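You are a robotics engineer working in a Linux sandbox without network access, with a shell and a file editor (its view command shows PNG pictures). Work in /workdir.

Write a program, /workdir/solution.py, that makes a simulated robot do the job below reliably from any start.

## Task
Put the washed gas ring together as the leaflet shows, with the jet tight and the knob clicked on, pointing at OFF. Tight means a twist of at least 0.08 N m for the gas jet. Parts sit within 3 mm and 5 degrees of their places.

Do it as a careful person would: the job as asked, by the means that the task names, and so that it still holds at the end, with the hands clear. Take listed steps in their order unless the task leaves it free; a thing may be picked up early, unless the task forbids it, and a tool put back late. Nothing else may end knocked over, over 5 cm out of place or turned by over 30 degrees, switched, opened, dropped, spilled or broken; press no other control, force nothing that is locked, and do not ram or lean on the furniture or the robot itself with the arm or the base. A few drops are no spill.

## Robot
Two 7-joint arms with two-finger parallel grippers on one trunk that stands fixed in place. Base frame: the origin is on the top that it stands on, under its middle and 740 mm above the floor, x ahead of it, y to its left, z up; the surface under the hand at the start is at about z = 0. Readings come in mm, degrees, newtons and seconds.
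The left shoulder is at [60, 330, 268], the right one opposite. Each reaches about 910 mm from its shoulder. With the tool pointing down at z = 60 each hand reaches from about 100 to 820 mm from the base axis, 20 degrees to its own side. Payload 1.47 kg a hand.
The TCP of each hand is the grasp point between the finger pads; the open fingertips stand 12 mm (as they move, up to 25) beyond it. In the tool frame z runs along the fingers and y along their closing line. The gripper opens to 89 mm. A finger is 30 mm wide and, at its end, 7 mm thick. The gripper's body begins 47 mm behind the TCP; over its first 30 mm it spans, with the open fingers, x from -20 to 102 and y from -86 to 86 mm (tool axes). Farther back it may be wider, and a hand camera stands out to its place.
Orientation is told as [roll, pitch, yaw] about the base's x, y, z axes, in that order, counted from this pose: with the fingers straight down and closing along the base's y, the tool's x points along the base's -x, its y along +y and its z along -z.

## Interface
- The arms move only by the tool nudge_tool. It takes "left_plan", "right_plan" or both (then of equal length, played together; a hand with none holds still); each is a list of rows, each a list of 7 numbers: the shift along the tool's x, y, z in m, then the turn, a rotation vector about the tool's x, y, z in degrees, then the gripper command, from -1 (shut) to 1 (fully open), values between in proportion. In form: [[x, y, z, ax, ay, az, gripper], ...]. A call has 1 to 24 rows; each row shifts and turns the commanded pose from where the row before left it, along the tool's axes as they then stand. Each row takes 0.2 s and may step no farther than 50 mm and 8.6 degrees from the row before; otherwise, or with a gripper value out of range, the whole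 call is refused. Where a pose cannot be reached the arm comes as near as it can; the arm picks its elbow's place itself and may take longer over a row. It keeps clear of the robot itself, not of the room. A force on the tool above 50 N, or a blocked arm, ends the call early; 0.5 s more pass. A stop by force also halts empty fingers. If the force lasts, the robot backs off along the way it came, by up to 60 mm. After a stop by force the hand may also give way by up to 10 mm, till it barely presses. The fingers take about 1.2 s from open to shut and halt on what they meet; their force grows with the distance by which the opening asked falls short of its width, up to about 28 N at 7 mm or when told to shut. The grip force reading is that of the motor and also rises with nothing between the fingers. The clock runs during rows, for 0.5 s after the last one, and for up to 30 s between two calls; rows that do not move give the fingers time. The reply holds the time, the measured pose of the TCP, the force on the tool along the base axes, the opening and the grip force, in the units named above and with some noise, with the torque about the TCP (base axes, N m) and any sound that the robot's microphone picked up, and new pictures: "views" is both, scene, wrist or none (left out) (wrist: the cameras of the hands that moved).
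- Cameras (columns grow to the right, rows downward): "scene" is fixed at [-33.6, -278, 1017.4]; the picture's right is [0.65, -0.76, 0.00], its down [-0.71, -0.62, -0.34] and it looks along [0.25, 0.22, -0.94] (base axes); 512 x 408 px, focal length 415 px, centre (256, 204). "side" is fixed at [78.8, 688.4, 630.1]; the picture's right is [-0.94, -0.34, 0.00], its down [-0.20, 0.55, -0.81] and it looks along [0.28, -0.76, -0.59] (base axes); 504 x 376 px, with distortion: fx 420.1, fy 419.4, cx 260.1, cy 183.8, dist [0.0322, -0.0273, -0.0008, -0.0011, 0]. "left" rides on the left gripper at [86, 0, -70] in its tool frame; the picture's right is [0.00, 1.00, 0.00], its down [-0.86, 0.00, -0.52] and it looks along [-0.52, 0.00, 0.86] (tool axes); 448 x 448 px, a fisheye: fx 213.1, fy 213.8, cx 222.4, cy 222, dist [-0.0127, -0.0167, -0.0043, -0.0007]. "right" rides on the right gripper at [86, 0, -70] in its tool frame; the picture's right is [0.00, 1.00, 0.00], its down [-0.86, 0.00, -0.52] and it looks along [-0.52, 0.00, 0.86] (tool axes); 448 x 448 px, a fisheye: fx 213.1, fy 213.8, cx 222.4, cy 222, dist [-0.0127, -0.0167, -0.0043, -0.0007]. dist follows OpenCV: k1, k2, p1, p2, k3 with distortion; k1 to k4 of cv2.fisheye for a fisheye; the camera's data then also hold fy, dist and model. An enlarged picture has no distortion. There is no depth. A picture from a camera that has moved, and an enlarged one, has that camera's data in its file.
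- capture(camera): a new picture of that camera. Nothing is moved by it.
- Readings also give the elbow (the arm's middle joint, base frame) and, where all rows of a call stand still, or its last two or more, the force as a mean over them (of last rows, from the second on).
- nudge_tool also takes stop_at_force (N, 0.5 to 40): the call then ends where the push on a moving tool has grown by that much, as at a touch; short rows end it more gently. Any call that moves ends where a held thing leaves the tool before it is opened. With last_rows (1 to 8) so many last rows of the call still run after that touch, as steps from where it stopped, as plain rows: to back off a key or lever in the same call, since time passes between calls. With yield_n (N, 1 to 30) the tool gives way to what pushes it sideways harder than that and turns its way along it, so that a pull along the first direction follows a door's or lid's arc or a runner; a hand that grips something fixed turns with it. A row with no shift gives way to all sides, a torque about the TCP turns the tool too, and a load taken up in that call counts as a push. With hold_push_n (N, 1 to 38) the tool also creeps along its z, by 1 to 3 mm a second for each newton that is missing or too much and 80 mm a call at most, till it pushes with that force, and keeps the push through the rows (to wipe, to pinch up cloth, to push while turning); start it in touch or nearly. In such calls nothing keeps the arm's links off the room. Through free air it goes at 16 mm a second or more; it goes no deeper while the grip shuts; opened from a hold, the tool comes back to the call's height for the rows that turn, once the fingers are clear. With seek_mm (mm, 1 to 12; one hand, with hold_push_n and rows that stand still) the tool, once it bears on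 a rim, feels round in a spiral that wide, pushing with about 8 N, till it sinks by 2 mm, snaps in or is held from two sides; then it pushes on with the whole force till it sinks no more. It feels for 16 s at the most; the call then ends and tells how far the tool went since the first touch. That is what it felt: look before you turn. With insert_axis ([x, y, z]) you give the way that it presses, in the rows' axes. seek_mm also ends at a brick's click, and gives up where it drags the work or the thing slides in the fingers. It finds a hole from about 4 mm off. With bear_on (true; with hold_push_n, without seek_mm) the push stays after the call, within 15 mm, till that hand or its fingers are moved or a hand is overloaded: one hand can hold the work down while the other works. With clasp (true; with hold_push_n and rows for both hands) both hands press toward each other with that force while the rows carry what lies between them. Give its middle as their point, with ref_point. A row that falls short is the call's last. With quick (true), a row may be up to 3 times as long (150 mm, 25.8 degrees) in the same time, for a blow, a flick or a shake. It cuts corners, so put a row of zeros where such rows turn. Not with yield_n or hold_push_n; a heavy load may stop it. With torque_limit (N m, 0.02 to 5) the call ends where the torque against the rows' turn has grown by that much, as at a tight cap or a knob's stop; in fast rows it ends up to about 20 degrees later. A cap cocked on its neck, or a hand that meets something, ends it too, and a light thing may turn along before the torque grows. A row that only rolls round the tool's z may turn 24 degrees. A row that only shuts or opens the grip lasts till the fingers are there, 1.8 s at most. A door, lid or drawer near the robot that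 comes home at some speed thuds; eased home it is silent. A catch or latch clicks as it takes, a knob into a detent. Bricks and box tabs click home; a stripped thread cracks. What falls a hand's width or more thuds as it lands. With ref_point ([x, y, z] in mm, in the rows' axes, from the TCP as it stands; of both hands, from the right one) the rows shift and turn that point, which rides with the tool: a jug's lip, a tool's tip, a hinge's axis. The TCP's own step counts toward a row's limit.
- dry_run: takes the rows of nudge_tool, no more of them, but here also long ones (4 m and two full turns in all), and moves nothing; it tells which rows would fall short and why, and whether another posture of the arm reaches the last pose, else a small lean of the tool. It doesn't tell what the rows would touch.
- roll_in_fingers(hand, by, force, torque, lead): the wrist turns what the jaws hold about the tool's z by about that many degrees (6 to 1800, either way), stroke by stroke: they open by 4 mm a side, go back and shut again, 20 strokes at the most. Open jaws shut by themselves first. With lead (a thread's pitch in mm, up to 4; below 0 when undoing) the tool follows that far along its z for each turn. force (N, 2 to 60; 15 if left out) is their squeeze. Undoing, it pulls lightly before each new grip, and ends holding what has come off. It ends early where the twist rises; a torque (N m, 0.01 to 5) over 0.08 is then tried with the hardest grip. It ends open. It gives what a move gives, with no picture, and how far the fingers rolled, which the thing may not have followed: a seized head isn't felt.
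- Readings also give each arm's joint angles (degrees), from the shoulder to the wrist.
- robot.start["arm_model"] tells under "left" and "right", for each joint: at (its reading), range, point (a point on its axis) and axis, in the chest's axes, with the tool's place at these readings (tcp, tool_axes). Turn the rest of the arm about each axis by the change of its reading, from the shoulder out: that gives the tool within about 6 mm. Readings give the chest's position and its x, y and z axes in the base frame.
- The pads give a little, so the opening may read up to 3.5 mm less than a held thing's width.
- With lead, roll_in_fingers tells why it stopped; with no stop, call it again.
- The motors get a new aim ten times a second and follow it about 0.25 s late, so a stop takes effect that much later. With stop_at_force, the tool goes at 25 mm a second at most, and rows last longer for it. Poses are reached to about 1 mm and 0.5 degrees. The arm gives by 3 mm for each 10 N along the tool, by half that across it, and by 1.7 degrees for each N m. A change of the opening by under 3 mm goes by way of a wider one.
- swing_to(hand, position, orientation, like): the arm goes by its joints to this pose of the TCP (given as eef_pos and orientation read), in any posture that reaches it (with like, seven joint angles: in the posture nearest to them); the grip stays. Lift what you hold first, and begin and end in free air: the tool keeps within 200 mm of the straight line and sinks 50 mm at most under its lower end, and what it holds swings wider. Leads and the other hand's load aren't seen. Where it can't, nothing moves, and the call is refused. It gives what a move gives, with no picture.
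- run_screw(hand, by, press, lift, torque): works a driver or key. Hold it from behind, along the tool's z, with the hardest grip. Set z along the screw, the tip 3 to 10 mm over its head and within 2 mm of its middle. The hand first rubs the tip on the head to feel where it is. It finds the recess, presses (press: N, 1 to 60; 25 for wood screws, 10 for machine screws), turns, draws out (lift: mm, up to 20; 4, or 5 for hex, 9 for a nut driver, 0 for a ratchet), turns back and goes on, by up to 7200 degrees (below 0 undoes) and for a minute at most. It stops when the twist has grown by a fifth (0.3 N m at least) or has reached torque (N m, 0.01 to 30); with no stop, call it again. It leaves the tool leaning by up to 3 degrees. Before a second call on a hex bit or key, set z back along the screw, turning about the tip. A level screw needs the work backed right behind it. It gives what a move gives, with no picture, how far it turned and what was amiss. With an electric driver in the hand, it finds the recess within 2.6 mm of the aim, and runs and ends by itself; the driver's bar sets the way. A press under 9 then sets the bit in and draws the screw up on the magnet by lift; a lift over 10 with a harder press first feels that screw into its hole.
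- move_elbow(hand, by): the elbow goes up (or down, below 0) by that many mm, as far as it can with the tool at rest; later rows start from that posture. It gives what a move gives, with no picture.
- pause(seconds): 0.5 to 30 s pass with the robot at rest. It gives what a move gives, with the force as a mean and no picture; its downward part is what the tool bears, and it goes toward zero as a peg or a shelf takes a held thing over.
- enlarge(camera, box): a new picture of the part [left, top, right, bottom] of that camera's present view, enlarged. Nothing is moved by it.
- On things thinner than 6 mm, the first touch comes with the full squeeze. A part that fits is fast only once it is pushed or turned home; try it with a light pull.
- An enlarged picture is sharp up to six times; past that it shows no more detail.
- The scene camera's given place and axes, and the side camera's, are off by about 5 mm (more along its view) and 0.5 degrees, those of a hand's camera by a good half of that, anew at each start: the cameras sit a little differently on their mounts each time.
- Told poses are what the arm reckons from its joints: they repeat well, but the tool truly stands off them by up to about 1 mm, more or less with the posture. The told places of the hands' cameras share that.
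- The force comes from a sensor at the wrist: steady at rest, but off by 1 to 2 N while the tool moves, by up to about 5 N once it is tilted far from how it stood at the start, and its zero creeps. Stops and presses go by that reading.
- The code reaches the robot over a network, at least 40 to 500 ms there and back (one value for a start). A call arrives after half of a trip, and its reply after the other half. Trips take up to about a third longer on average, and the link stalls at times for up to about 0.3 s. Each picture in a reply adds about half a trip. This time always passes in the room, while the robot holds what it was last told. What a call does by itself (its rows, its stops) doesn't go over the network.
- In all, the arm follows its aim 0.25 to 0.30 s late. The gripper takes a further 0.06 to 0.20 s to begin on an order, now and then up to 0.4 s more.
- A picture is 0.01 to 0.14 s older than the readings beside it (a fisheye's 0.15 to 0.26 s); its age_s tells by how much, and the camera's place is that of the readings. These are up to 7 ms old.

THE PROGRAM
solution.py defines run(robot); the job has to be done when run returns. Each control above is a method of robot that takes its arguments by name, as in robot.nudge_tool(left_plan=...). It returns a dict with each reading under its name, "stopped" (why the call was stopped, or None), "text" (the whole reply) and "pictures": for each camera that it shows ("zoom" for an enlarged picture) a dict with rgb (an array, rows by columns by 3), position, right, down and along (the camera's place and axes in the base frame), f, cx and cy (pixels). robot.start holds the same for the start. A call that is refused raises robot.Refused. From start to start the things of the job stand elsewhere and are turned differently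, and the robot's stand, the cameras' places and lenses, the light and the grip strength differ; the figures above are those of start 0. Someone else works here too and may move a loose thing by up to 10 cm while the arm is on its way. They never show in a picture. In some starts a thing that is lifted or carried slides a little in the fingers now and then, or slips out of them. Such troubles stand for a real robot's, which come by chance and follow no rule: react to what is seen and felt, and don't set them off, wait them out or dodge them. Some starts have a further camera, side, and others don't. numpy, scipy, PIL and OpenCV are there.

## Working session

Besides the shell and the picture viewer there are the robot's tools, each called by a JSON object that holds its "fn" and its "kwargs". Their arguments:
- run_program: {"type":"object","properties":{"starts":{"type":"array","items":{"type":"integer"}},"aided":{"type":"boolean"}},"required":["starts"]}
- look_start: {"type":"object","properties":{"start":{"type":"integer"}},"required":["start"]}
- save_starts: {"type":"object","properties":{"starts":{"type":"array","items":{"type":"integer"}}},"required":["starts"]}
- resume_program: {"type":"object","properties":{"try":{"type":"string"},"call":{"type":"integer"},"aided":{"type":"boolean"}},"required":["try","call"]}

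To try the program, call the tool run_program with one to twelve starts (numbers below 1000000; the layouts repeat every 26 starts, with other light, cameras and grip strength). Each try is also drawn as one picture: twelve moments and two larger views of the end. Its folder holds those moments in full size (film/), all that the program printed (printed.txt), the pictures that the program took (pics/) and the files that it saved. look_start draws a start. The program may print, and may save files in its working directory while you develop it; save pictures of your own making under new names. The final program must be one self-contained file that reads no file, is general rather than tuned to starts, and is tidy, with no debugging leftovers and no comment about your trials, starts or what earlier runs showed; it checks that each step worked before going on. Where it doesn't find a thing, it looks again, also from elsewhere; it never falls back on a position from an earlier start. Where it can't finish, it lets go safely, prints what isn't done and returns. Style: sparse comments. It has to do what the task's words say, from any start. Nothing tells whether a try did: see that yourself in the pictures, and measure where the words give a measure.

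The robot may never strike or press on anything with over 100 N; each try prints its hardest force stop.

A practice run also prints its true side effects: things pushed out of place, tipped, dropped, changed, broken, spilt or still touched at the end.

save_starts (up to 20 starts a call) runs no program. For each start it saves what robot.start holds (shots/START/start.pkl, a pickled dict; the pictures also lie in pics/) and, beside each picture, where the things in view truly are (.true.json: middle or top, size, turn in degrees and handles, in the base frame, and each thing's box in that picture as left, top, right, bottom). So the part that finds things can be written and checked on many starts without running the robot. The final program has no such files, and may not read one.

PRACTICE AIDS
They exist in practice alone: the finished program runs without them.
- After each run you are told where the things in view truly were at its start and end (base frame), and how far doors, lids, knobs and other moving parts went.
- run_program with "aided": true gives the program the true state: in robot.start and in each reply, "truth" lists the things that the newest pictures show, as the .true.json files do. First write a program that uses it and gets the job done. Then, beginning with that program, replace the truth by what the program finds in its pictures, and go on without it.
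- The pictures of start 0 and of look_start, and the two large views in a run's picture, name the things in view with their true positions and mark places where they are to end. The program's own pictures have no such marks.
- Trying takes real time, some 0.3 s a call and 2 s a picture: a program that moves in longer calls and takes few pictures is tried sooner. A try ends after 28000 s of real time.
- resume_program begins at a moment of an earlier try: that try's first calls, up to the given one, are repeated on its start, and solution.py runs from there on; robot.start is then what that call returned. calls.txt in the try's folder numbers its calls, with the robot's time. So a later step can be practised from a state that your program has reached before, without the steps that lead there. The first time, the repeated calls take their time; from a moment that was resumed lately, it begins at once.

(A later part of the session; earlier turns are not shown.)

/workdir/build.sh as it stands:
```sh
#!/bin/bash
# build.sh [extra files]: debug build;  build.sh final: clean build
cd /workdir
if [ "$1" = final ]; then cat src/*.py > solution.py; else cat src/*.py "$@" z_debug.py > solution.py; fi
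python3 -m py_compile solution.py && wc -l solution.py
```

```bash
cd /workdir; ./build.sh final; cp solution.py clean_050.py; awk 'length>120{print FILENAME": "FNR}' solution.py; grep -n "open(\|pickle\|truth\|print(" solution.py; python3 -m pyflakes solution.py 2>&1 | head; cat src/a_geometry.py src/b_shapes.py
```

```text
1652 solution.py
1649:        print(f"Stopped: {trouble}. Not fitted:", ", ".join(step.part.name for step in LEAFLET[len(job.done):]))
1651:        print("The gas ring is together.")
python3.13: No module named pyflakes
"""Puts the gas ring together. Lengths are in mm and angles in degrees; poses are 4 x 4 matrices."""
import re
from collections import namedtuple
from contextlib import suppress
from functools import cached_property, lru_cache
from itertools import product

import cv2
import numpy as np
from scipy.ndimage import gaussian_filter1d, map_coordinates, maximum_filter1d
from scipy.optimize import least_squares
from scipy.spatial import cKDTree
from scipy.spatial.transform import Rotation


class Trouble(Exception):
    """A step did not work and may be tried again."""


class OutOfReach(Trouble):
    """An arm fell short without touching anything."""


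class Hopeless(Exception):
    """There is no use in trying again."""


# ---------------------------------------------------------------- geometry

DOWN = np.diag([-1.0, 1.0, -1.0, 1.0])


def shift(x=0.0, y=0.0, z=0.0):
    pose = np.eye(4)
    pose[:3, 3] = x, y, z
    return pose


def turn(x=0.0, y=0.0, z=0.0):
    pose = np.eye(4)
    pose[:3, :3] = Rotation.from_rotvec([x, y, z], degrees=True).as_matrix()
    return pose


def twist(six):
    return shift(*six[:3]) @ turn(*six[3:])


def untwist(pose):
    return np.r_[pose[:3, 3], Rotation.from_matrix(pose[:3, :3]).as_rotvec(degrees=True)]


def inverse(pose):
    return np.linalg.inv(pose)


def carry(pose, points):
    return np.asarray(points, float) @ pose[:3, :3].T + pose[:3, 3]


def bearing(vector):
    return np.degrees(np.arctan2(vector[1], vector[0]))


def wrap(angle):
    return (angle + 180) % 360 - 180


def tilt(pose):
    return np.degrees(np.arccos(np.clip(pose[2, 2], -1, 1)))


def apart(a, b):
    """Level distance between two poses."""
    return np.linalg.norm(a[:2, 3] - b[:2, 3])


def level(pose, z=None):
    return shift(*pose[:2, 3], pose[2, 3] if z is None else z) @ turn(z=bearing(pose[:2, 0]))


def grid(low, high, step):
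    axes = [np.linspace(a, b, int(np.ceil((b - a) / step)) + 1) for a, b in zip(low, high)]
    return np.stack(np.meshgrid(*axes, indexing="ij"), -1).reshape(-1, len(axes))


def lowest(shape, pose):
    return (shape.hull @ pose[2, :3]).min() + pose[2, 3]


class Shape:
    """A rigid thing: the edges that a camera can see and the solids that it fills."""

    def __init__(self, name, colour="black"):
        self.name, self.colour = name, colour
        self.points = self.tangents = self.hull = np.zeros((0, 3))
        self.boxes, self.lathes, self.walls = [], [], []

    def add(self, points, tangents, at, shown=True):
        self.hull = np.r_[self.hull, carry(at, points)]
        if shown:
            self.points = np.r_[self.points, carry(at, points)]
            self.tangents = np.r_[self.tangents, tangents @ at[:3, :3].T]
        return self

    def line(self, corners, at=np.eye(4), step=2.0, closed=True):
        corners = np.array(corners, float)
        for a, b in zip(corners if closed else corners[:-1], np.roll(corners, -1, 0)):
            length = np.linalg.norm(b - a)
            n = max(1, int(length / step))
            self.add(a + np.outer((np.arange(n) + 1) / (n + 1), b - a), np.tile((b - a) / length, (n, 1)), at)
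        return self

    def rectangle(self, x0, x1, y0, y1, z, **options):
        return self.line([(x0, y0, z), (x1, y0, z), (x1, y1, z), (x0, y1, z)], **options)

    def circle(self, r, z, at=np.eye(4), shown=True):
        a = np.linspace(0, 2 * np.pi, int(24 + 1.5 * r), endpoint=False)
        return self.add(np.c_[r * np.cos(a), r * np.sin(a), z + 0 * a], np.c_[-np.sin(a), np.cos(a), 0 * a], at, shown)

    def lathe(self, profile, at=np.eye(4), plain=()):
        """A solid of revolution; every corner of the (r, z) profile but the plain ones is an edge."""
        for i, (a, b) in enumerate(zip(profile, np.roll(profile, -1, 0))):
            for k, (r, z) in enumerate(np.linspace(a, b, int(np.hypot(*(b - a)) / 4) + 1, endpoint=False)):
                if r > 0:
                    self.circle(r, z, at, k == 0 and i not in plain)
            if abs(b[1] - a[1]) > 4 and a[0] > 0:
                self.walls.append((at[:3, 3], np.array(a), b))
        corners = np.round(np.array(profile) * 10).astype(np.int32)
        mask = np.zeros(corners.max(0)[::-1] + 2, np.uint8)
        self.lathes.append((at[:3, 3], cv2.fillPoly(mask, [corners], 1) > 0))
        return self

    def box(self, low, high, at=np.eye(4), step=4.0):
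        self.boxes.append((inverse(at), np.array(low, float), np.array(high, float)))
        points = grid(low, high, step)
        return self.add(points[np.any((points == low) | (points == high), 1)], None, at, shown=False)

    def join(self, other, at):
        self.boxes += [(into @ inverse(at), low, high) for into, low, high in other.boxes]
        return self.add(other.points, other.tangents, at)

    def edges(self, eye):
        """Points and tangents of the edges, with the outlines that round walls show to an eye at this place."""
        points, tangents = [self.points], [self.tangents]
        for origin, a, b in self.walls:
            (x, y, z), (dr, dz) = eye - origin, b - a
            cosine = (a[0] + (z - a[1]) * dr / dz) / (np.hypot(x, y) + 1e-6)
            for side in (1, -1) if abs(cosine) < 0.9 else ():
                angle = np.arctan2(y, x) + side * np.arccos(cosine)
                plane = np.array([[np.cos(angle), np.sin(angle), 0], [0, 0, 1]])
                line = np.linspace(a, b, int(abs(dz) / 1.5) + 2)[1:-1] + (0.15, 0)
                points.append(origin + line @ plane)
                tangents.append(np.tile((b - a) @ plane / np.hypot(dr, dz), (len(line), 1)))
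        return np.concatenate(points), np.concatenate(tangents)

    def solid(self, points):
        inside = np.zeros(points.shape[:-1], bool)
        for into, low, high in self.boxes:
            local = carry(into, points)
            inside |= np.all((local > low) & (local < high), -1)
        for origin, mask in self.lathes:
            local = (points - origin) * 10
            r, z = np.hypot(local[..., 0], local[..., 1]).round(), local[..., 2].round()
            inside |= mask[np.clip(z, -1, len(mask) - 1).astype(int), np.minimum(r, mask.shape[1] - 1).astype(int)]
        return inside


# ---------------------------------------------------------------- the things

class Part(Shape):
    """A shape with what it takes to spot it: a colour, and a face at height `top` with an outline."""

    def __init__(self, name, colour, top, turns=(0,), spin=0):
        super().__init__(name, colour)
        self.top, self.turns, self.spin = top, turns, spin
        self.outline = Shape(name)
        self.face = np.zeros((0, 3))

    @cached_property
    def middle(self):
        return (self.hull.min(0) + self.hull.max(0)) / 2

    @cached_property
    def size(self):
        return np.linalg.norm(self.hull - self.middle, axis=1).max()

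    def attitudes(self, step):
        """Poses in all orientations, about `step` apart, with the middle over the origin and the lowest point at 0."""
        for lean in range(0, 181, step):
            count = max(1, round(360 / step * np.sin(np.radians(lean))))
            for azimuth, spin in product(np.arange(count) * 360 / count, range(0, max(self.spin, 1), step)):
                pose = turn(z=azimuth) @ turn(y=lean) @ turn(z=spin) @ shift(*-self.middle)
                yield shift(z=-lowest(self, pose)) @ pose

    def round_face(self, inner, outer, *rims):
        points = grid([-outer] * 2, [outer] * 2, outer / 14)
        r = np.linalg.norm(points, axis=1)
        points = points[(r >= inner) & (r <= outer)]
        self.face = np.c_[points, np.full(len(points), self.top)]
        for r in rims:
            self.outline.circle(r, self.top)
        return self

    def square_face(self, x0, x1, y0, y1):
        self.face = grid([x0 + 2, y0 + 2, self.top], [x1 - 2, y1 - 2, self.top], (y1 - y0) / 12 + 2)
        self.outline.rectangle(x0, x1, y0, y1, self.top)
        return self


SOCKETS = [turn(z=a) @ shift(92, 0, 58) @ turn(z=180) for a in (45, -45, 135, -135)]
SPINDLE = shift(-112, 0, 58)
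SLOTS = [shift(x, -20, 12) @ turn(z=90) for x in (-69, -23, 23, 69)]
SAG = shift(z=-0.5) @ turn(y=1)  # how a support stands in a socket


def make_body():
    """Its origin lies on the table under the stud; x runs from the spindle to OFF."""
    body = Part("gas ring body", "steel", 58, range(-180, 180, 3)).square_face(-142, 98, -102, 102)
    body.rectangle(-142, 98, -102, 102, 57.7, step=8).box((-144, -104, 0), (100, 104, 57), step=5)
    for at in SOCKETS:
        body.rectangle(-12.5, 12.5, -9.5, 9.5, 18, at=at, step=3).rectangle(-9.5, 9.5, -6.5, 6.5, 18, at=at)
        body.outline.rectangle(-9.5, 9.5, -6.5, 6.5, 18, at=at, step=1)
        body.box((-12.5, -9.5, 0), (12.5, 9.5, 18), at)
        for x, y in grid([-12.5, -9.5], [12.5, 9.5], 30):
            body.line([(x, y, 0), (x, y, 18)], at, 3, closed=False)
    body.lathe([(0, 58), (20, 58), (20, 62.5), (18.5, 64), (3, 64), (3, 72.7), (2, 74), (0, 74)], plain=(1, 4))
    body.lathe([(0, 0), (3.5, 0), (3.5, 13), (2.5, 14), (0, 14)], SPINDLE, plain=(1,))
    body.outline.circle(19.5, 63).circle(3, 72, shift(-112))
    strokes = [(-118.6, -107.3, y) for y in (24.5, 26.8, 29.2, 31.5, 36.5, 38.85)]
    strokes += [(-86.3, -77.5, y) for y in (2.1, 0.35, -5.7, -7.5)] + [(-117.1, -109, y) for y in (-24.05, -25.75)]
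    for x0, x1, y in strokes:
        body.line([(x0, y, 58.2), (x1, y, 58.2)], closed=False)
    for x, y in ((-77.5, 2.1), (-77.5, -5.7), (-117.1, -24.05)):
        body.line([(x, y, 58.2), (x, y - 6.4, 58.2)], closed=False)
    return body


def make_holder(filled):
    holder = Part("draining holder", "blue", 12, range(-180, 180, 4)).square_face(-90, 90, -34, 34)
    holder.rectangle(-89.7, 89.7, -33.7, 33.7, 11.7, step=4).box((-89, -33, 0), (89, 33, 11.5), step=8)
    for at in SLOTS:
        holder.rectangle(-12.5, 12.5, -9.5, 9.5, 20, at=at).box((-12.5, -9.5, 0), (12.5, 9.5, 20), at)
    for at in filled:
        holder.join(SUPPORT, at)
    return holder


def make_support():
    """Its origin is the foot of its post; its arm points along x."""
    support = Part("pot support", "black", 70, range(-180, 180, 5), spin=360).square_face(-8, 54, -5, 5)
    side = [(-8, 0), (-8, 70), (54, 70), (54, 63), (8, 51), (8, 0)]
    for y in (-5, 5):
        support.line([(x, y, z) for x, z in side])
    for x, z in side[:4] + side[5:]:
        support.line([(x, -5, z), (x, 5, z)], step=0.8, closed=False)
    support.box((-8, -5, 0), (8, 5, 70)).box((0, -5, 63), (54, 5, 70))
    return support.box((0, -5, 0), (47, 5, 6.5), shift(8, 0, 51) @ turn(y=-14.6))


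def make_knob():
    """Its white mark points along x."""
    knob = Part("gas knob", "red", 12, spin=180).round_face(0, 15, 18)
    knob.lathe([(0, 10), (4, 10), (4, 0), (18, 0), (18, 10.5), (16.5, 12), (0, 12)], plain=(1,))
    knob.rectangle(3, 15, -1.3, 1.3, 25.2, step=0.5).rectangle(-16.8, 16.8, -5.6, 5.6, 23.8)
    for y in (-5.8, 5.8):
        knob.line([(-15, y, 12), (15, y, 12)], closed=False)
    return knob.box((-16.8, -5.6, 10), (16.8, 5.6, 24))


BODY, SUPPORT, KNOB = make_body(), make_support(), make_knob()
HOLDER = make_holder([])
STAND = Shape("leaflet stand", None).box((0, -245, -4), (340, 265, 0), shift(120) @ turn(y=-53.9), step=10)
FENCE = Shape("the wall and the neighbours' things").box((320, -700, 0), (320, 700, 400), step=25)
FENCE.box((90, -700, 0), (320, -470, 280), step=25).box((-300, -420, 0), (320, -420, 100), step=15)
FENCE.box((90, 570, 0), (320, 700, 280), step=25).box((-300, 420, 0), (320, 420, 60), step=15)
DISH = Part("spill dish", "black", 19).round_face(30, 66, 69.4).lathe(
    [(20.5, 0), (64.5, 0), (69.4, 19), (65.8, 19), (61, 4), (20.5, 2.2)], plain=(0, 1))
JET = Part("gas jet", "brass", 15).round_face(0, 7, 8.7).lathe(
    [(0, 10), (3.3, 10), (3.3, 0), (8.8, 0), (8.6, 15), (4, 19), (0.9, 19), (0, 19)], plain=(1,))
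TUBE = Part("mixing tube", "steel", 30).round_face(10.8, 13.2, 14, 9.8).lathe(
    [(9.8, 1.2), (11, 0), (13, 0), (14, 1), (14, 29), (13, 30), (11, 30), (9.8, 28.8)])
HEAD = Part("burner head", "steel", 13).round_face(24, 49, 51.8).lathe(
    [(14.6, 0), (20, 0), (20, 8), (51.8, 8), (51.8, 12.8), (38.5, 12.8), (38.5, 17.6), (37, 19), (35.3, 18.6),
     (35.1, 12.8), (20, 12.8), (20, 23), (19, 24), (9, 23.8), (9, 20), (14.6, 20)], plain=(14, 15))
RING = Part("flame ring", "brass", 12).round_face(42, 50, 51.8, 39.5).lathe(
    [(39.1, 0.8), (52, 0.2), (51.8, 12), (40, 12), (39.1, 11)])
COVER = Part("ring cover", "black", 12).round_face(38, 52, 54, 35.5).lathe(
    [(35, 0), (38.5, 0), (38.5, 5.3), (54.1, 5.3), (54.1, 10.5), (52.5, 12.3), (36.6, 13), (35.1, 11.4)])
CROWN = Part("inner crown", "brass", 16).round_face(14.5, 23, 25, 12.5).lathe(
    [(12, 6), (21, 6), (21, 0), (25, 0), (25, 15.6), (24.5, 16), (13, 16), (12, 15)])
CAP = Part("flame cap", "black", 13).round_face(0, 24, 26.8).lathe(
    [(0, 0), (11.5, 0), (11.5, 7.3), (26.9, 7.3), (26.6, 13.5), (0, 15)])
```

{"fn": "run_program", "kwargs": {"starts": [400,401,402,403,404,405,406,407,408,409,410,411]}}

```text
start 400: the program ran to its end; ended at 953 s after 545 calls; force stops 0; side effects: none; picture: runs/050_start400/film.png
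truly, at the start (base frame, mm): spill dish middle [441.0, -132.0, 10.0], turned -88.0 degrees; mixing tube middle [109.0, -464.0, 15.0], turned -40.0 degrees; burner head middle [466.0, -554.0, 12.0], turned -93.0 degrees; flame ring middle [283.0, -69.0, 6.0], turned 111.0 degrees; ring cover middle [111.0, -572.0, 7.0], turned 174.0 degrees; inner crown middle [219.0, -380.0, 8.0], turned -75.0 degrees; flame cap middle [221.0, -559.0, 8.0], turned 172.0 degrees; pot support middle [275.0, -665.0, 47.0], turned -92.0 degrees; pot support middle [321.0, -667.0, 47.0], turned -92.0 degrees; pot support middle [367.0, -668.0, 47.0], turned -92.0 degrees; pot support middle [413.0, -669.0, 47.0], turned -92.0 degrees; gas jet middle [158.0, -320.0, 10.0], turned 103.0 degrees; gas knob middle [202.0, -212.0, 13.0], turned -110.0 degrees; foil-wrapped potato middle [343.0, 54.0, 24.0], turned 12.0 degrees; top nut middle [130.0, -837.0, 9.0], turned -90.0 degrees; foil-wrapped potato middle [233.0, 54.0, 24.0], turned -10.0 degrees
truly, at the end (base frame, mm): spill dish middle [413.0, -375.0, 68.0], turned -148.0 degrees; mixing tube middle [412.0, -376.0, 79.0], turned 6.0 degrees; burner head middle [413.0, -375.0, 86.0], turned -77.0 degrees; flame ring middle [413.0, -376.0, 93.0], turned 97.0 degrees; ring cover middle [413.0, -376.0, 101.0], turned -95.0 degrees; inner crown middle [412.0, -376.0, 100.0], turned -2.0 degrees; flame cap middle [412.0, -375.0, 110.0], turned -124.0 degrees; pot support middle [364.0, -423.0, 92.0], turned -135.0 degrees; pot support middle [364.0, -327.0, 92.0], turned 135.0 degrees; pot support middle [459.0, -424.0, 92.0], turned -45.0 degrees; pot support middle [460.0, -327.0, 92.0], turned 45.0 degrees; gas jet middle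 [412.0, -375.0, 74.0], turned 75.0 degrees; gas knob middle [300.0, -375.0, 73.0], turned -90.0 degrees; top nut middle [130.0, -837.0, 9.0], turned -90.0 degrees; white mill head middle [218.0, -823.0, 17.0], turned -90.0 degrees; blue roasting pan middle [380.0, 365.0, 26.0], turned -90.0 degrees
The gas ring is together.

start 401: the program ran to its end; ended at 659 s after 377 calls; force stops 0; side effects: none; picture: runs/050_start401/film.png
truly, at the start (base frame, mm): spill dish middle [401.0, 62.0, 10.0], turned -65.0 degrees; mixing tube middle [248.0, -351.0, 15.0], turned 39.0 degrees; burner head middle [433.0, -356.0, 12.0], turned -97.0 degrees; flame ring middle [225.0, 125.0, 6.0], turned 8.0 degrees; ring cover middle [99.0, -462.0, 7.0], turned -91.0 degrees; inner crown middle [153.0, -243.0, 8.0], turned 126.0 degrees; flame cap middle [108.0, -79.0, 8.0], turned 11.0 degrees; pot support middle [364.0, -483.0, 47.0], turned -85.0 degrees; pot support middle [410.0, -479.0, 47.0], turned -85.0 degrees; pot support middle [455.0, -476.0, 47.0], turned -85.0 degrees; pot support middle [501.0, -472.0, 47.0], turned -85.0 degrees; gas jet middle [219.0, -210.0, 10.0], turned 114.0 degrees; gas knob middle [237.0, 5.0, 13.0], turned -63.0 degrees; foil-wrapped potato middle [343.0, 254.0, 24.0], turned 12.0 degrees; gas ring body middle [402.0, -175.0, 38.0], turned -90.0 degrees; foil-wrapped potato middle [233.0, 254.0, 24.0], turned -10.0 degrees
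truly, at the end (base frame, mm): spill dish middle [413.0, -175.0, 68.0], turned -140.0 degrees; mixing tube middle [412.0, -175.0, 79.0], turned 25.0 degrees; burner head middle [412.0, -175.0, 86.0], turned -52.0 degrees; flame ring middle [412.0, -175.0, 93.0], turned -35.0 degrees; ring cover middle [412.0, -175.0, 101.0], turned -45.0 degrees; inner crown middle [412.0, -175.0, 100.0], turned 82.0 degrees; flame cap middle [412.0, -174.0, 110.0], turned -49.0 degrees; pot support middle [364.0, -223.0, 92.0], turned -135.0 degrees; pot support middle [364.0, -127.0, 92.0], turned 135.0 degrees; pot support middle [460.0, -223.0, 92.0], turned -45.0 degrees; pot support middle [460.0, -127.0, 92.0], turned 45.0 degrees; gas jet middle [412.0, -175.0, 74.0], turned 54.0 degrees; gas knob middle [300.0, -175.0, 73.0], turned -90.0 degrees; blue roasting pan middle [380.0, 565.0, 26.0], turned -90.0 degrees; salt grinding ring middle [113.0, -717.0, 8.0], turned -90.0 degrees; mill spindle middle [188.0, -797.0, 88.0], turned -90.0 degrees
The gas ring is together.

start 402: the program ran to its end; ended at 1145 s after 653 calls; force stops 0; side effects: none; picture: runs/050_start402/film.png
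truly, at the start (base frame, mm): spill dish middle [359.0, 269.0, 10.0], turned 102.0 degrees; mixing tube middle [156.0, -218.0, 15.0], turned -123.0 degrees; burner head middle [400.0, -206.0, 12.0], turned -83.0 degrees; flame ring middle [198.0, 211.0, 6.0], turned -100.0 degrees; ring cover middle [257.0, -203.0, 7.0], turned 174.0 degrees; inner crown middle [140.0, 46.0, 8.0], turned -71.0 degrees; flame cap middle [66.0, -179.0, 8.0], turned 94.0 degrees; pot support middle [172.0, -316.0, 47.0], turned -99.0 degrees; pot support middle [218.0, -323.0, 47.0], turned -99.0 degrees; pot support middle [263.0, -331.0, 47.0], turned -99.0 degrees; pot support middle [309.0, -338.0, 47.0], turned -99.0 degrees; gas jet middle [156.0, 112.0, 10.0], turned 41.0 degrees; gas knob middle [28.0, 120.0, 13.0], turned 136.0 degrees; gas ring body middle [352.0, -25.0, 38.0], turned -90.0 degrees; leaflet middle [584.0, -25.0, 133.0], turned -90.0 degrees; foil-wrapped potato middle [293.0, 404.0, 24.0], turned 12.0 degrees
truly, at the end (base frame, mm): spill dish middle [363.0, -24.0, 68.0], turned 161.0 degrees; mixing tube middle [362.0, -24.0, 79.0], turned -101.0 degrees; burner head middle [362.0, -24.0, 86.0], turned -54.0 degrees; flame ring middle [362.0, -25.0, 93.0], turned -144.0 degrees; ring cover middle [363.0, -25.0, 101.0], turned -171.0 degrees; inner crown middle [362.0, -25.0, 100.0], turned 150.0 degrees; flame cap middle [362.0, -25.0, 110.0], turned 25.0 degrees; pot support middle [314.0, -73.0, 93.0], turned -135.0 degrees; pot support middle [314.0, 23.0, 92.0], turned 135.0 degrees; pot support middle [410.0, -73.0, 92.0], turned -45.0 degrees; pot support middle [410.0, 23.0, 92.0], turned 45.0 degrees; gas jet middle [362.0, -25.0, 74.0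], turned 8.0 degrees; gas knob middle [250.0, -25.0, 73.0], turned -90.0 degrees; mill spindle middle [138.0, -647.0, 88.0], turned -90.0 degrees; mill spring middle [138.0, -694.0, 19.0], turned -90.0 degrees; foil-wrapped potato middle [293.0, 490.0, 24.0], turned 6.0 degrees
The gas ring is together.

start 403: the program ran to its end; ended at 716 s after 417 calls; force stops 0; side effects: none; picture: runs/050_start403/film.png
truly, at the start (base frame, mm): spill dish middle [424.0, -112.0, 10.0], turned -93.0 degrees; mixing tube middle [96.0, -570.0, 15.0], turned 166.0 degrees; burner head middle [411.0, -555.0, 12.0], turned -86.0 degrees; flame ring middle [253.0, -140.0, 6.0], turned 115.0 degrees; ring cover middle [275.0, -551.0, 7.0], turned -92.0 degrees; inner crown middle [165.0, -407.0, 8.0], turned 56.0 degrees; flame cap middle [194.0, -689.0, 8.0], turned 97.0 degrees; pot support middle [266.0, -676.0, 47.0], turned -95.0 degrees; pot support middle [312.0, -680.0, 47.0], turned -95.0 degrees; pot support middle [358.0, -683.0, 47.0], turned -95.0 degrees; pot support middle [404.0, -687.0, 47.0], turned -95.0 degrees; gas jet middle [188.0, -329.0, 10.0], turned -45.0 degrees; gas knob middle [229.0, -254.0, 13.0], turned 12.0 degrees; foil-wrapped potato middle [343.0, 54.0, 24.0], turned 12.0 degrees; top nut middle [130.0, -837.0, 9.0], turned -90.0 degrees; foil-wrapped potato middle [233.0, 54.0, 24.0], turned -10.0 degrees
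truly, at the end (base frame, mm): spill dish middle [413.0, -375.0, 68.0], turned -139.0 degrees; burner head middle [412.0, -376.0, 86.0], turned -59.0 degrees; flame ring middle [412.0, -375.0, 93.0], turned 69.0 degrees; ring cover middle [412.0, -375.0, 101.0], turned -61.0 degrees; inner crown middle [412.0, -375.0, 100.0], turned 87.0 degrees; flame cap middle [412.0, -375.0, 110.0], turned 171.0 degrees; pot support middle [364.0, -423.0, 92.0], turned -135.0 degrees; pot support middle [364.0, -327.0, 92.0], turned 135.0 degrees; pot support middle [460.0, -423.0, 92.0], turned -45.0 degrees; pot support middle [460.0, -327.0, 92.0], turned 45.0 degrees; gas jet middle [412.0, -375.0, 74.0], turned 1.0 degrees; gas knob middle [300.0, -375.0, 73.0], turned -90.0 degrees; top nut middle [130.0, -837.0, 9.0], turned -90.0 degrees; white mill head middle [218.0, -823.0, 17.0], turned -90.0 degrees; salt grinding ring middle [113.0, -917.0, 8.0], turned -90.0 degrees; blue roasting pan middle [380.0, 365.0, 26.0], turned -90.0 degrees
The gas ring is together.

start 404: the program ran to its end; ended at 981 s after 516 calls; force stops 0; side effects: none; picture: runs/050_start404/film.png
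truly, at the start (base frame, mm): spill dish middle [391.0, 232.0, 10.0], turned -94.0 degrees; mixing tube middle [160.0, -68.0, 15.0], turned -53.0 degrees; burner head middle [381.0, -208.0, 12.0], turned -85.0 degrees; flame ring middle [215.0, 163.0, 6.0], turned 156.0 degrees; ring cover middle [227.0, -209.0, 7.0], turned -101.0 degrees; inner crown middle [97.0, -22.0, 8.0], turned 98.0 degrees; flame cap middle [47.0, -226.0, 8.0], turned 120.0 degrees; pot support middle [201.0, -337.0, 47.0], turned -87.0 degrees; pot support middle [247.0, -335.0, 47.0], turned -87.0 degrees; pot support middle [293.0, -332.0, 47.0], turned -87.0 degrees; pot support middle [339.0, -330.0, 47.0], turned -87.0 degrees; gas jet middle [53.0, 93.0, 10.0], turned -125.0 degrees; gas knob middle [133.0, 46.0, 13.0], turned 68.0 degrees; gas ring body middle [352.0, -25.0, 38.0], turned -90.0 degrees; leaflet middle [584.0, -25.0, 133.0], turned -90.0 degrees; blue draining holder middle [270.0, -337.0, 16.0], turned -87.0 degrees
truly, at the end (base frame, mm): spill dish middle [362.0, -25.0, 68.0], turned -101.0 degrees; mixing tube middle [362.0, -24.0, 79.0], turned -36.0 degrees; burner head middle [363.0, -25.0, 86.0], turned -58.0 degrees; flame ring middle [363.0, -25.0, 93.0], turned 110.0 degrees; ring cover middle [363.0, -24.0, 101.0], turned -86.0 degrees; inner crown middle [362.0, -25.0, 100.0], turned 159.0 degrees; flame cap middle [363.0, -25.0, 110.0], turned 90.0 degrees; pot support middle [314.0, -73.0, 93.0], turned -135.0 degrees; pot support middle [314.0, 23.0, 92.0], turned 135.0 degrees; pot support middle [410.0, -72.0, 92.0], turned -45.0 degrees; pot support middle [410.0, 23.0, 92.0], turned 45.0 degrees; gas jet middle [362.0, -25.0, 74.0],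 turned 174.0 degrees; gas knob middle [250.0, -25.0, 73.0], turned -90.0 degrees; mill spindle middle [138.0, -647.0, 88.0], turned -90.0 degrees; foil-wrapped potato middle [293.0, 490.0, 24.0], turned 6.0 degrees; blue roasting pan middle [330.0, 715.0, 26.0], turned -90.0 degrees
The gas ring is together.

start 405: the program ran to its end; ended at 697 s after 393 calls; force stops 0; side effects: none; picture: runs/050_start405/film.png
truly, at the start (base frame, mm): spill dish middle [425.0, 55.0, 10.0], turned -1.0 degrees; mixing tube middle [148.0, 10.0, 15.0], turned 58.0 degrees; burner head middle [438.0, -376.0, 12.0], turned 174.0 degrees; flame ring middle [260.0, 57.0, 6.0], turned 148.0 degrees; ring cover middle [304.0, -368.0, 7.0], turned -83.0 degrees; inner crown middle [198.0, -253.0, 8.0], turned -137.0 degrees; flame cap middle [87.0, -208.0, 8.0], turned 22.0 degrees; pot support middle [256.0, -486.0, 47.0], turned -92.0 degrees; pot support middle [302.0, -488.0, 47.0], turned -92.0 degrees; pot support middle [348.0, -489.0, 47.0], turned -92.0 degrees; pot support middle [394.0, -491.0, 47.0], turned -92.0 degrees; gas jet middle [181.0, -68.0, 10.0], turned 151.0 degrees; gas knob middle [82.0, -84.0, 13.0], turned -140.0 degrees; blue draining holder middle [325.0, -492.0, 16.0], turned -92.0 degrees; leaflet middle [634.0, -175.0, 133.0], turned -90.0 degrees; gas ring body middle [402.0, -175.0, 38.0], turned -90.0 degrees
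truly, at the end (base frame, mm): spill dish middle [413.0, -174.0, 68.0], turned -76.0 degrees; mixing tube middle [413.0, -175.0, 79.0], turned 14.0 degrees; burner head middle [412.0, -175.0, 86.0], turned -156.0 degrees; flame ring middle [413.0, -175.0, 93.0], turned 88.0 degrees; ring cover middle [413.0, -175.0, 101.0], turned -53.0 degrees; inner crown middle [412.0, -175.0, 100.0], turned -137.0 degrees; flame cap middle [412.0, -175.0, 110.0], turned -38.0 degrees; pot support middle [364.0, -223.0, 92.0], turned -135.0 degrees; pot support middle [364.0, -127.0, 92.0], turned 135.0 degrees; pot support middle [460.0, -223.0, 92.0], turned -45.0 degrees; pot support middle [460.0, -127.0, 92.0], turned 45.0 degrees; gas jet middle [412.0, -175.0, 74.0], turned 121.0 degrees; gas knob middle [300.0, -175.0, 73.0], turned -90.0 degrees; blue roasting pan middle [380.0, 565.0, 26.0], turned -90.0 degrees; salt grinding ring middle [113.0, -717.0, 8.0], turned -90.0 degrees; mill spindle middle [188.0, -797.0, 88.0], turned -90.0 degrees
The gas ring is together.

start 406: the program ran to its end; ended at 684 s after 392 calls; force stops 0; side effects: none; picture: runs/050_start406/film.png
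truly, at the start (base frame, mm): spill dish middle [444.0, 39.0, 10.0], turned -93.0 degrees; mixing tube middle [156.0, -160.0, 15.0], turned 25.0 degrees; burner head middle [447.0, -359.0, 12.0], turned -86.0 degrees; flame ring middle [283.0, 7.0, 6.0], turned 8.0 degrees; ring cover middle [306.0, -368.0, 7.0], turned -86.0 degrees; inner crown middle [62.0, -177.0, 8.0], turned 58.0 degrees; flame cap middle [152.0, -250.0, 8.0], turned 170.0 degrees; pot support middle [295.0, -478.0, 47.0], turned -93.0 degrees; pot support middle [341.0, -481.0, 47.0], turned -93.0 degrees; pot support middle [387.0, -483.0, 47.0], turned -93.0 degrees; pot support middle [433.0, -485.0, 47.0], turned -93.0 degrees; gas jet middle [94.0, -96.0, 10.0], turned -126.0 degrees; gas knob middle [175.0, 41.0, 13.0], turned -164.0 degrees; blue draining holder middle [364.0, -485.0, 16.0], turned -93.0 degrees; leaflet middle [634.0, -175.0, 133.0], turned -90.0 degrees; gas ring body middle [402.0, -175.0, 38.0], turned -90.0 degrees
truly, at the end (base frame, mm): spill dish middle [413.0, -174.0, 68.0], turned -168.0 degrees; mixing tube middle [412.0, -175.0, 79.0], turned -49.0 degrees; burner head middle [413.0, -175.0, 86.0], turned -55.0 degrees; flame ring middle [413.0, -174.0, 93.0], turned -22.0 degrees; ring cover middle [413.0, -175.0, 101.0], turned -71.0 degrees; inner crown middle [412.0, -175.0, 100.0], turned 14.0 degrees; flame cap middle [413.0, -175.0, 110.0], turned 140.0 degrees; pot support middle [364.0, -223.0, 92.0], turned -135.0 degrees; pot support middle [364.0, -127.0, 93.0], turned 134.0 degrees; pot support middle [460.0, -223.0, 92.0], turned -45.0 degrees; pot support middle [460.0, -127.0, 92.0], turned 45.0 degrees; gas jet middle [412.0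, -175.0, 74.0], turned -156.0 degrees; gas knob middle [300.0, -175.0, 73.0], turned -90.0 degrees; blue roasting pan middle [380.0, 565.0, 26.0], turned -90.0 degrees; salt grinding ring middle [113.0, -717.0, 8.0], turned -90.0 degrees; mill spindle middle [188.0, -797.0, 88.0], turned -90.0 degrees
The gas ring is together.

start 407: the program ran to its end; ended at 636 s after 370 calls; force stops 0; side effects: none; picture: runs/050_start407/film.png
truly, at the start (base frame, mm): spill dish middle [438.0, 176.0, 10.0], turned -96.0 degrees; mixing tube middle [105.0, -109.0, 15.0], turned 166.0 degrees; burner head middle [507.0, -324.0, 12.0], turned -66.0 degrees; flame ring middle [279.0, 224.0, 6.0], turned -100.0 degrees; ring cover middle [293.0, -207.0, 7.0], turned -83.0 degrees; inner crown middle [88.0, -226.0, 8.0], turned 13.0 degrees; flame cap middle [175.0, -136.0, 8.0], turned 24.0 degrees; pot support middle [247.0, -343.0, 47.0], turned -85.0 degrees; pot support middle [292.0, -339.0, 47.0], turned -85.0 degrees; pot support middle [338.0, -335.0, 47.0], turned -85.0 degrees; pot support middle [384.0, -331.0, 47.0], turned -85.0 degrees; gas jet middle [207.0, 108.0, 10.0], turned 98.0 degrees; gas knob middle [110.0, 42.0, 13.0], turned 23.0 degrees; gas ring body middle [402.0, -25.0, 38.0], turned -90.0 degrees; leaflet middle [634.0, -25.0, 133.0], turned -90.0 degrees; blue draining holder middle [316.0, -340.0, 16.0], turned -85.0 degrees
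truly, at the end (base frame, mm): spill dish middle [412.0, -25.0, 68.0], turned -110.0 degrees; mixing tube middle [412.0, -24.0, 79.0], turned 151.0 degrees; burner head middle [412.0, -25.0, 86.0], turned -21.0 degrees; flame ring middle [412.0, -24.0, 93.0], turned -145.0 degrees; ring cover middle [412.0, -25.0, 101.0], turned -69.0 degrees; inner crown middle [412.0, -25.0, 100.0], turned -33.0 degrees; flame cap middle [412.0, -25.0, 110.0], turned 9.0 degrees; pot support middle [364.0, -73.0, 92.0], turned -135.0 degrees; pot support middle [364.0, 23.0, 92.0], turned 135.0 degrees; pot support middle [460.0, -73.0, 92.0], turned -45.0 degrees; pot support middle [460.0, 23.0, 92.0], turned 45.0 degrees; gas jet middle [412.0, -25.0, 74.0], turned 68.0 degrees; gas knob middle [300.0, -25.0, 73.0], turned -90.0 degrees; foil-wrapped potato middle [343.0, 490.0, 24.0], turned 6.0 degrees; mill spindle middle [188.0, -647.0, 88.0], turned -90.0 degrees; blue roasting pan middle [380.0, 715.0, 26.0], turned -90.0 degrees
The gas ring is together.

start 408: the program ran to its end; ended at 667 s after 405 calls; force stops 0; side effects: none; picture: runs/050_start408/film.png
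truly, at the start (base frame, mm): spill dish middle [395.0, 270.0, 10.0], turned -84.0 degrees; mixing tube middle [170.0, -16.0, 15.0], turned -41.0 degrees; burner head middle [406.0, -202.0, 12.0], turned -84.0 degrees; flame ring middle [233.0, 180.0, 6.0], turned 106.0 degrees; ring cover middle [260.0, -208.0, 7.0], turned -87.0 degrees; inner crown middle [101.0, -153.0, 8.0], turned 97.0 degrees; flame cap middle [115.0, -229.0, 8.0], turned -170.0 degrees; pot support middle [247.0, -319.0, 47.0], turned -93.0 degrees; pot support middle [293.0, -321.0, 47.0], turned -93.0 degrees; pot support middle [338.0, -324.0, 47.0], turned -93.0 degrees; pot support middle [384.0, -327.0, 47.0], turned -93.0 degrees; gas jet middle [118.0, -47.0, 10.0], turned 98.0 degrees; gas knob middle [55.0, 122.0, 13.0], turned 176.0 degrees; blue draining holder middle [315.0, -326.0, 16.0], turned -93.0 degrees; gas ring body middle [352.0, -25.0, 38.0], turned -90.0 degrees; leaflet middle [588.0, 13.0, 133.0], turned -90.0 degrees
truly, at the end (base frame, mm): spill dish middle [362.0, -25.0, 68.0], turned -83.0 degrees; mixing tube middle [363.0, -25.0, 79.0], turned -56.0 degrees; burner head middle [363.0, -26.0, 86.0], turned -51.0 degrees; flame ring middle [363.0, -25.0, 93.0], turned 61.0 degrees; ring cover middle [363.0, -26.0, 101.0], turned -70.0 degrees; inner crown middle [362.0, -25.0, 100.0], turned 22.0 degrees; flame cap middle [363.0, -25.0, 110.0], turned 149.0 degrees; pot support middle [314.0, -73.0, 92.0], turned -135.0 degrees; pot support middle [314.0, 23.0, 92.0], turned 135.0 degrees; pot support middle [410.0, -73.0, 92.0], turned -45.0 degrees; pot support middle [410.0, 23.0, 92.0], turned 45.0 degrees; gas jet middle [362.0, -25.0, 74.0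], turned 69.0 degrees; gas knob middle [250.0, -25.0, 73.0], turned -90.0 degrees; mill spindle middle [138.0, -647.0, 88.0], turned -90.0 degrees; foil-wrapped potato middle [293.0, 490.0, 24.0], turned 6.0 degrees; blue roasting pan middle [330.0, 715.0, 26.0], turned -90.0 degrees
The gas ring is together.

start 409: the program ran to its end; ended at 1010 s after 480 calls; force stops 0; side effects: none; picture: runs/050_start409/film.png
truly, at the start (base frame, mm): spill dish middle [436.0, 187.0, 10.0], turned -90.0 degrees; mixing tube middle [92.0, -40.0, 15.0], turned 62.0 degrees; burner head middle [534.0, -316.0, 12.0], turned 168.0 degrees; flame ring middle [285.0, 222.0, 6.0], turned -103.0 degrees; ring cover middle [332.0, -205.0, 7.0], turned -97.0 degrees; inner crown middle [190.0, -25.0, 8.0], turned -87.0 degrees; flame cap middle [134.0, 185.0, 8.0], turned 88.0 degrees; pot support middle [204.0, -317.0, 47.0], turned -99.0 degrees; pot support middle [250.0, -325.0, 47.0], turned -99.0 degrees; pot support middle [295.0, -332.0, 47.0], turned -99.0 degrees; pot support middle [341.0, -339.0, 47.0], turned -99.0 degrees; gas jet middle [237.0, 100.0, 10.0], turned -105.0 degrees; gas knob middle [100.0, 21.0, 13.0], turned -147.0 degrees; gas ring body middle [402.0, -25.0, 38.0], turned -90.0 degrees; leaflet middle [634.0, -25.0, 133.0], turned -90.0 degrees; foil-wrapped potato middle [343.0, 404.0, 24.0], turned 12.0 degrees
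truly, at the end (base frame, mm): spill dish middle [411.0, -25.0, 68.0], turned -105.0 degrees; mixing tube middle [412.0, -25.0, 79.0], turned 33.0 degrees; burner head middle [412.0, -24.0, 86.0], turned -143.0 degrees; flame ring middle [412.0, -24.0, 93.0], turned -132.0 degrees; ring cover middle [412.0, -25.0, 101.0], turned -82.0 degrees; inner crown middle [412.0, -25.0, 100.0], turned -117.0 degrees; flame cap middle [412.0, -25.0, 110.0], turned 28.0 degrees; pot support middle [364.0, -72.0, 92.0], turned -135.0 degrees; pot support middle [364.0, 23.0, 92.0], turned 135.0 degrees; pot support middle [459.0, -73.0, 92.0], turned -45.0 degrees; pot support middle [460.0, 23.0, 92.0], turned 45.0 degrees; gas jet middle [412.0, -25.0, 74.0], turned -135.0 degrees; gas knob middle [300.0, -25.0, 73.0], turned -90.0 degrees; foil-wrapped potato middle [343.0, 490.0, 24.0], turned 6.0 degrees; mill spindle middle [188.0, -647.0, 88.0], turned -90.0 degrees; blue roasting pan middle [380.0, 715.0, 26.0], turned -90.0 degrees
The gas ring is together.

start 410: the program ran to its end; ended at 960 s after 489 calls; force stops 0; side effects: none; picture: runs/050_start410/film.png
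truly, at the start (base frame, mm): spill dish middle [428.0, 50.0, 10.0], turned -159.0 degrees; mixing tube middle [205.0, -103.0, 15.0], turned 41.0 degrees; burner head middle [434.0, -354.0, 12.0], turned -87.0 degrees; flame ring middle [216.0, 144.0, 6.0], turned -91.0 degrees; ring cover middle [268.0, -362.0, 7.0], turned -84.0 degrees; inner crown middle [148.0, -399.0, 8.0], turned -147.0 degrees; flame cap middle [195.0, -195.0, 8.0], turned 42.0 degrees; pot support middle [280.0, -491.0, 47.0], turned -82.0 degrees; pot support middle [325.0, -484.0, 47.0], turned -82.0 degrees; pot support middle [371.0, -478.0, 47.0], turned -82.0 degrees; pot support middle [416.0, -471.0, 47.0], turned -82.0 degrees; gas jet middle [155.0, -118.0, 10.0], turned 37.0 degrees; gas knob middle [290.0, -19.0, 13.0], turned -56.0 degrees; blue draining holder middle [348.0, -484.0, 16.0], turned -82.0 degrees; mill collar middle [313.0, -617.0, 10.0], turned -90.0 degrees; leaflet middle [636.0, -178.0, 133.0], turned -91.0 degrees
truly, at the end (base frame, mm): spill dish middle [412.0, -174.0, 68.0], turned 124.0 degrees; mixing tube middle [413.0, -175.0, 79.0], turned 26.0 degrees; burner head middle [412.0, -175.0, 86.0], turned -60.0 degrees; flame ring middle [413.0, -175.0, 93.0], turned -152.0 degrees; ring cover middle [413.0, -174.0, 101.0], turned -54.0 degrees; inner crown middle [412.0, -175.0, 100.0], turned -71.0 degrees; flame cap middle [412.0, -175.0, 110.0], turned 26.0 degrees; pot support middle [364.0, -223.0, 93.0], turned -135.0 degrees; pot support middle [364.0, -127.0, 92.0], turned 135.0 degrees; pot support middle [460.0, -223.0, 92.0], turned -45.0 degrees; pot support middle [460.0, -127.0, 92.0], turned 45.0 degrees; gas jet middle [412.0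, -175.0, 74.0], turned 6.0 degrees; gas knob middle [300.0, -175.0, 73.0], turned -90.0 degrees; blue roasting pan middle [380.0, 565.0, 26.0], turned -90.0 degrees; salt grinding ring middle [113.0, -717.0, 8.0], turned -90.0 degrees; mill spindle middle [188.0, -797.0, 88.0], turned -90.0 degrees
The gas ring is together.

start 411: the program ran to its end; ended at 736 s after 423 calls; force stops 0; side effects: none; picture: runs/050_start411/film.png
truly, at the start (base frame, mm): spill dish middle [346.0, 211.0, 10.0], turned -81.0 degrees; mixing tube middle [85.0, 5.0, 15.0], turned 159.0 degrees; burner head middle [371.0, -214.0, 12.0], turned -89.0 degrees; flame ring middle [193.0, 177.0, 6.0], turned 176.0 degrees; ring cover middle [241.0, -212.0, 7.0], turned -86.0 degrees; inner crown middle [152.0, -15.0, 8.0], turned -169.0 degrees; flame cap middle [56.0, -217.0, 8.0], turned 27.0 degrees; pot support middle [211.0, -328.0, 47.0], turned -86.0 degrees; pot support middle [257.0, -325.0, 47.0], turned -86.0 degrees; pot support middle [303.0, -322.0, 47.0], turned -86.0 degrees; pot support middle [349.0, -319.0, 47.0], turned -86.0 degrees; gas jet middle [165.0, 53.0, 10.0], turned 24.0 degrees; gas knob middle [84.0, 98.0, 13.0], turned 21.0 degrees; gas ring body middle [352.0, -25.0, 38.0], turned -90.0 degrees; leaflet middle [584.0, -25.0, 133.0], turned -90.0 degrees; blue draining holder middle [280.0, -327.0, 16.0], turned -86.0 degrees
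truly, at the end (base frame, mm): spill dish middle [362.0, -24.0, 68.0], turned -156.0 degrees; mixing tube middle [362.0, -24.0, 79.0], turned 129.0 degrees; burner head middle [362.0, -24.0, 86.0], turned -58.0 degrees; flame ring middle [362.0, -25.0, 93.0], turned 147.0 degrees; ring cover middle [363.0, -24.0, 101.0], turned -71.0 degrees; inner crown middle [362.0, -25.0, 100.0], turned 161.0 degrees; flame cap middle [362.0, -25.0, 110.0], turned -18.0 degrees; pot support middle [314.0, -73.0, 92.0], turned -135.0 degrees; pot support middle [314.0, 23.0, 92.0], turned 135.0 degrees; pot support middle [410.0, -73.0, 92.0], turned -45.0 degrees; pot support middle [410.0, 23.0, 92.0], turned 45.0 degrees; gas jet middle [362.0, -25.0, 74.0], turned -6.0 degrees; gas knob middle [250.0, -25.0, 73.0], turned -90.0 degrees; mill spindle middle [138.0, -647.0, 88.0], turned -90.0 degrees; foil-wrapped potato middle [293.0, 490.0, 24.0], turned 6.0 degrees; blue roasting pan middle [330.0, 715.0, 26.0], turned -90.0 degrees
The gas ring is together.
```

View /workdir/runs/050_start403/film.png

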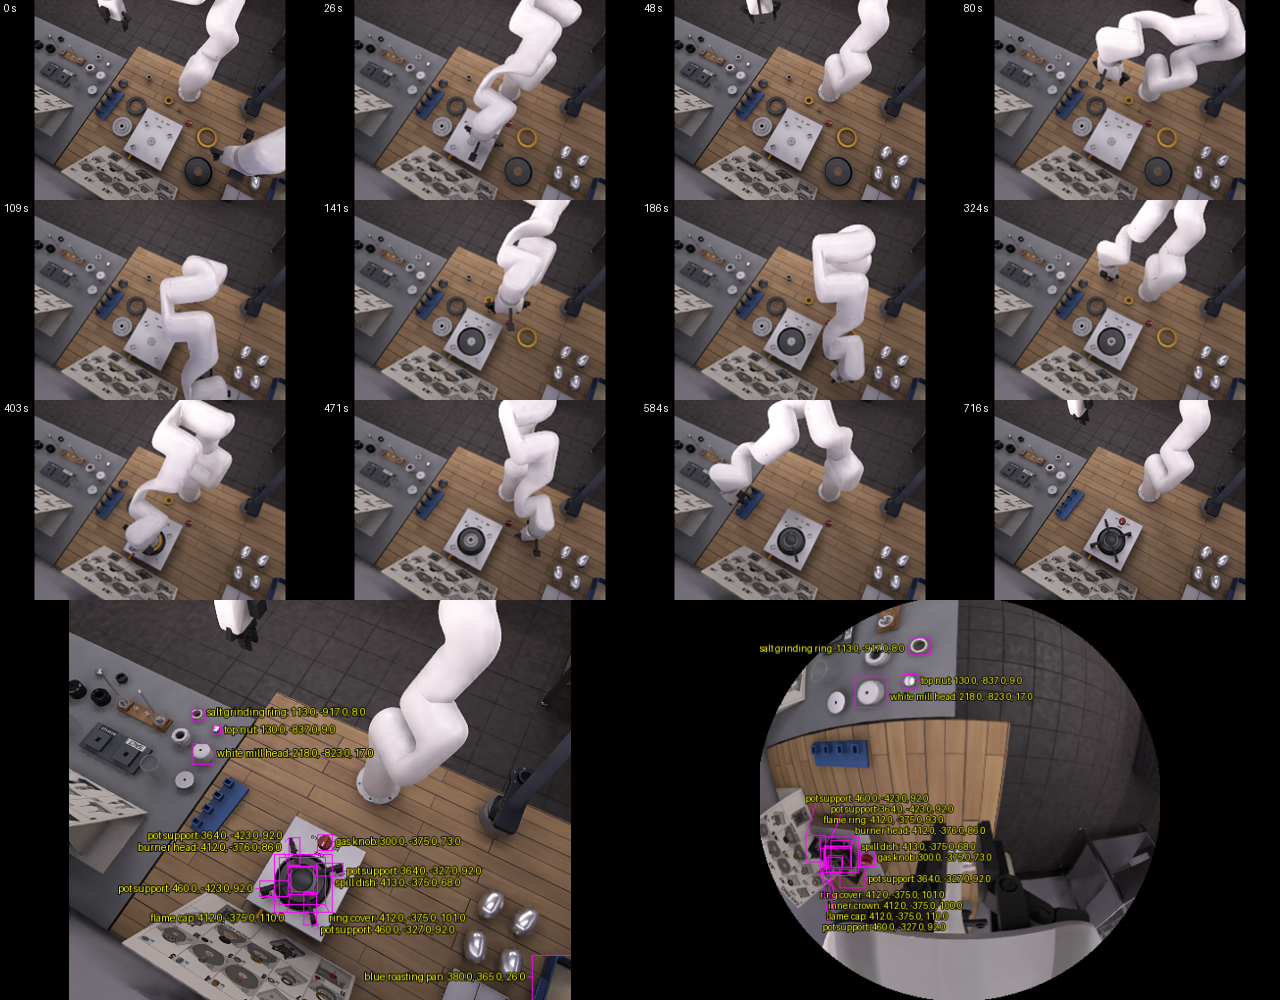

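View /workdir/runs/050_start402/film.png

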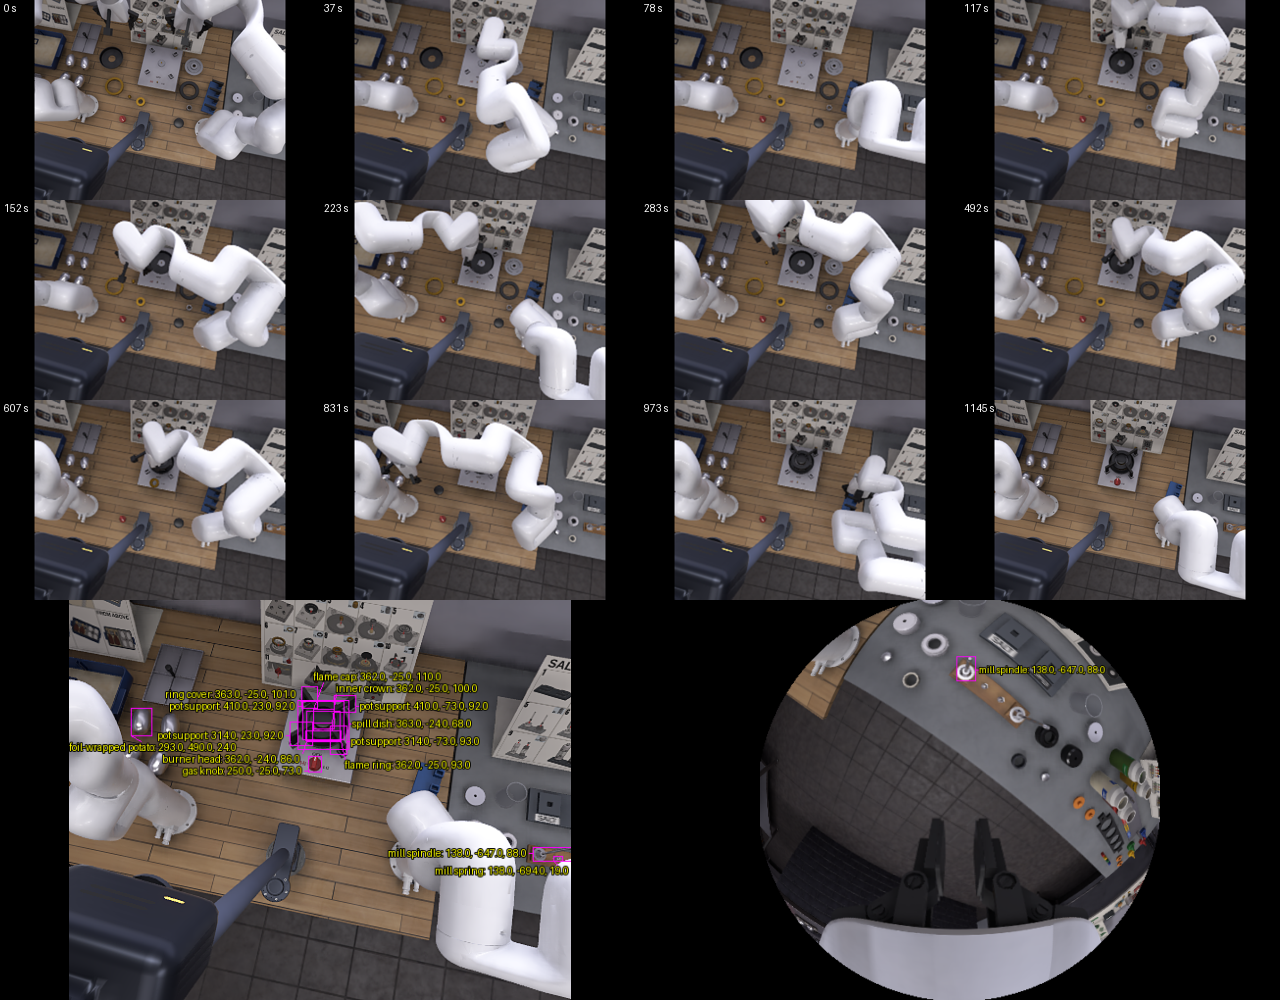

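```bash
cd /workdir; ls runs/050_start402 runs/050_start402/pics | head -30; ls runs/050_start402/pics | wc -l; cat runs/050_start402/printed.txt; head -5 runs/050_start402/calls.txt
```

```text
runs/050_start402:
calls.txt
film
film.png
pics
printed.txt
solution.py

runs/050_start402/pics:
000_left.json
000_left.png
000_right.json
000_right.png
000_scene.json
000_scene.png
000_side.json
000_side.png
008_scene.json
008_scene.png
013_zoom.json
013_zoom.png
016_zoom.json
016_zoom.png
018_zoom.json
018_zoom.png
021_zoom.json
021_zoom.png
023_zoom.json
023_zoom.png
030_scene.json
338
The gas ring is together.
1 0.9 s move_elbow
2 6.3 s nudge_tool
3 7.9 s nudge_tool
4 9.2 s move_elbow
5 13.2 s nudge_tool
```

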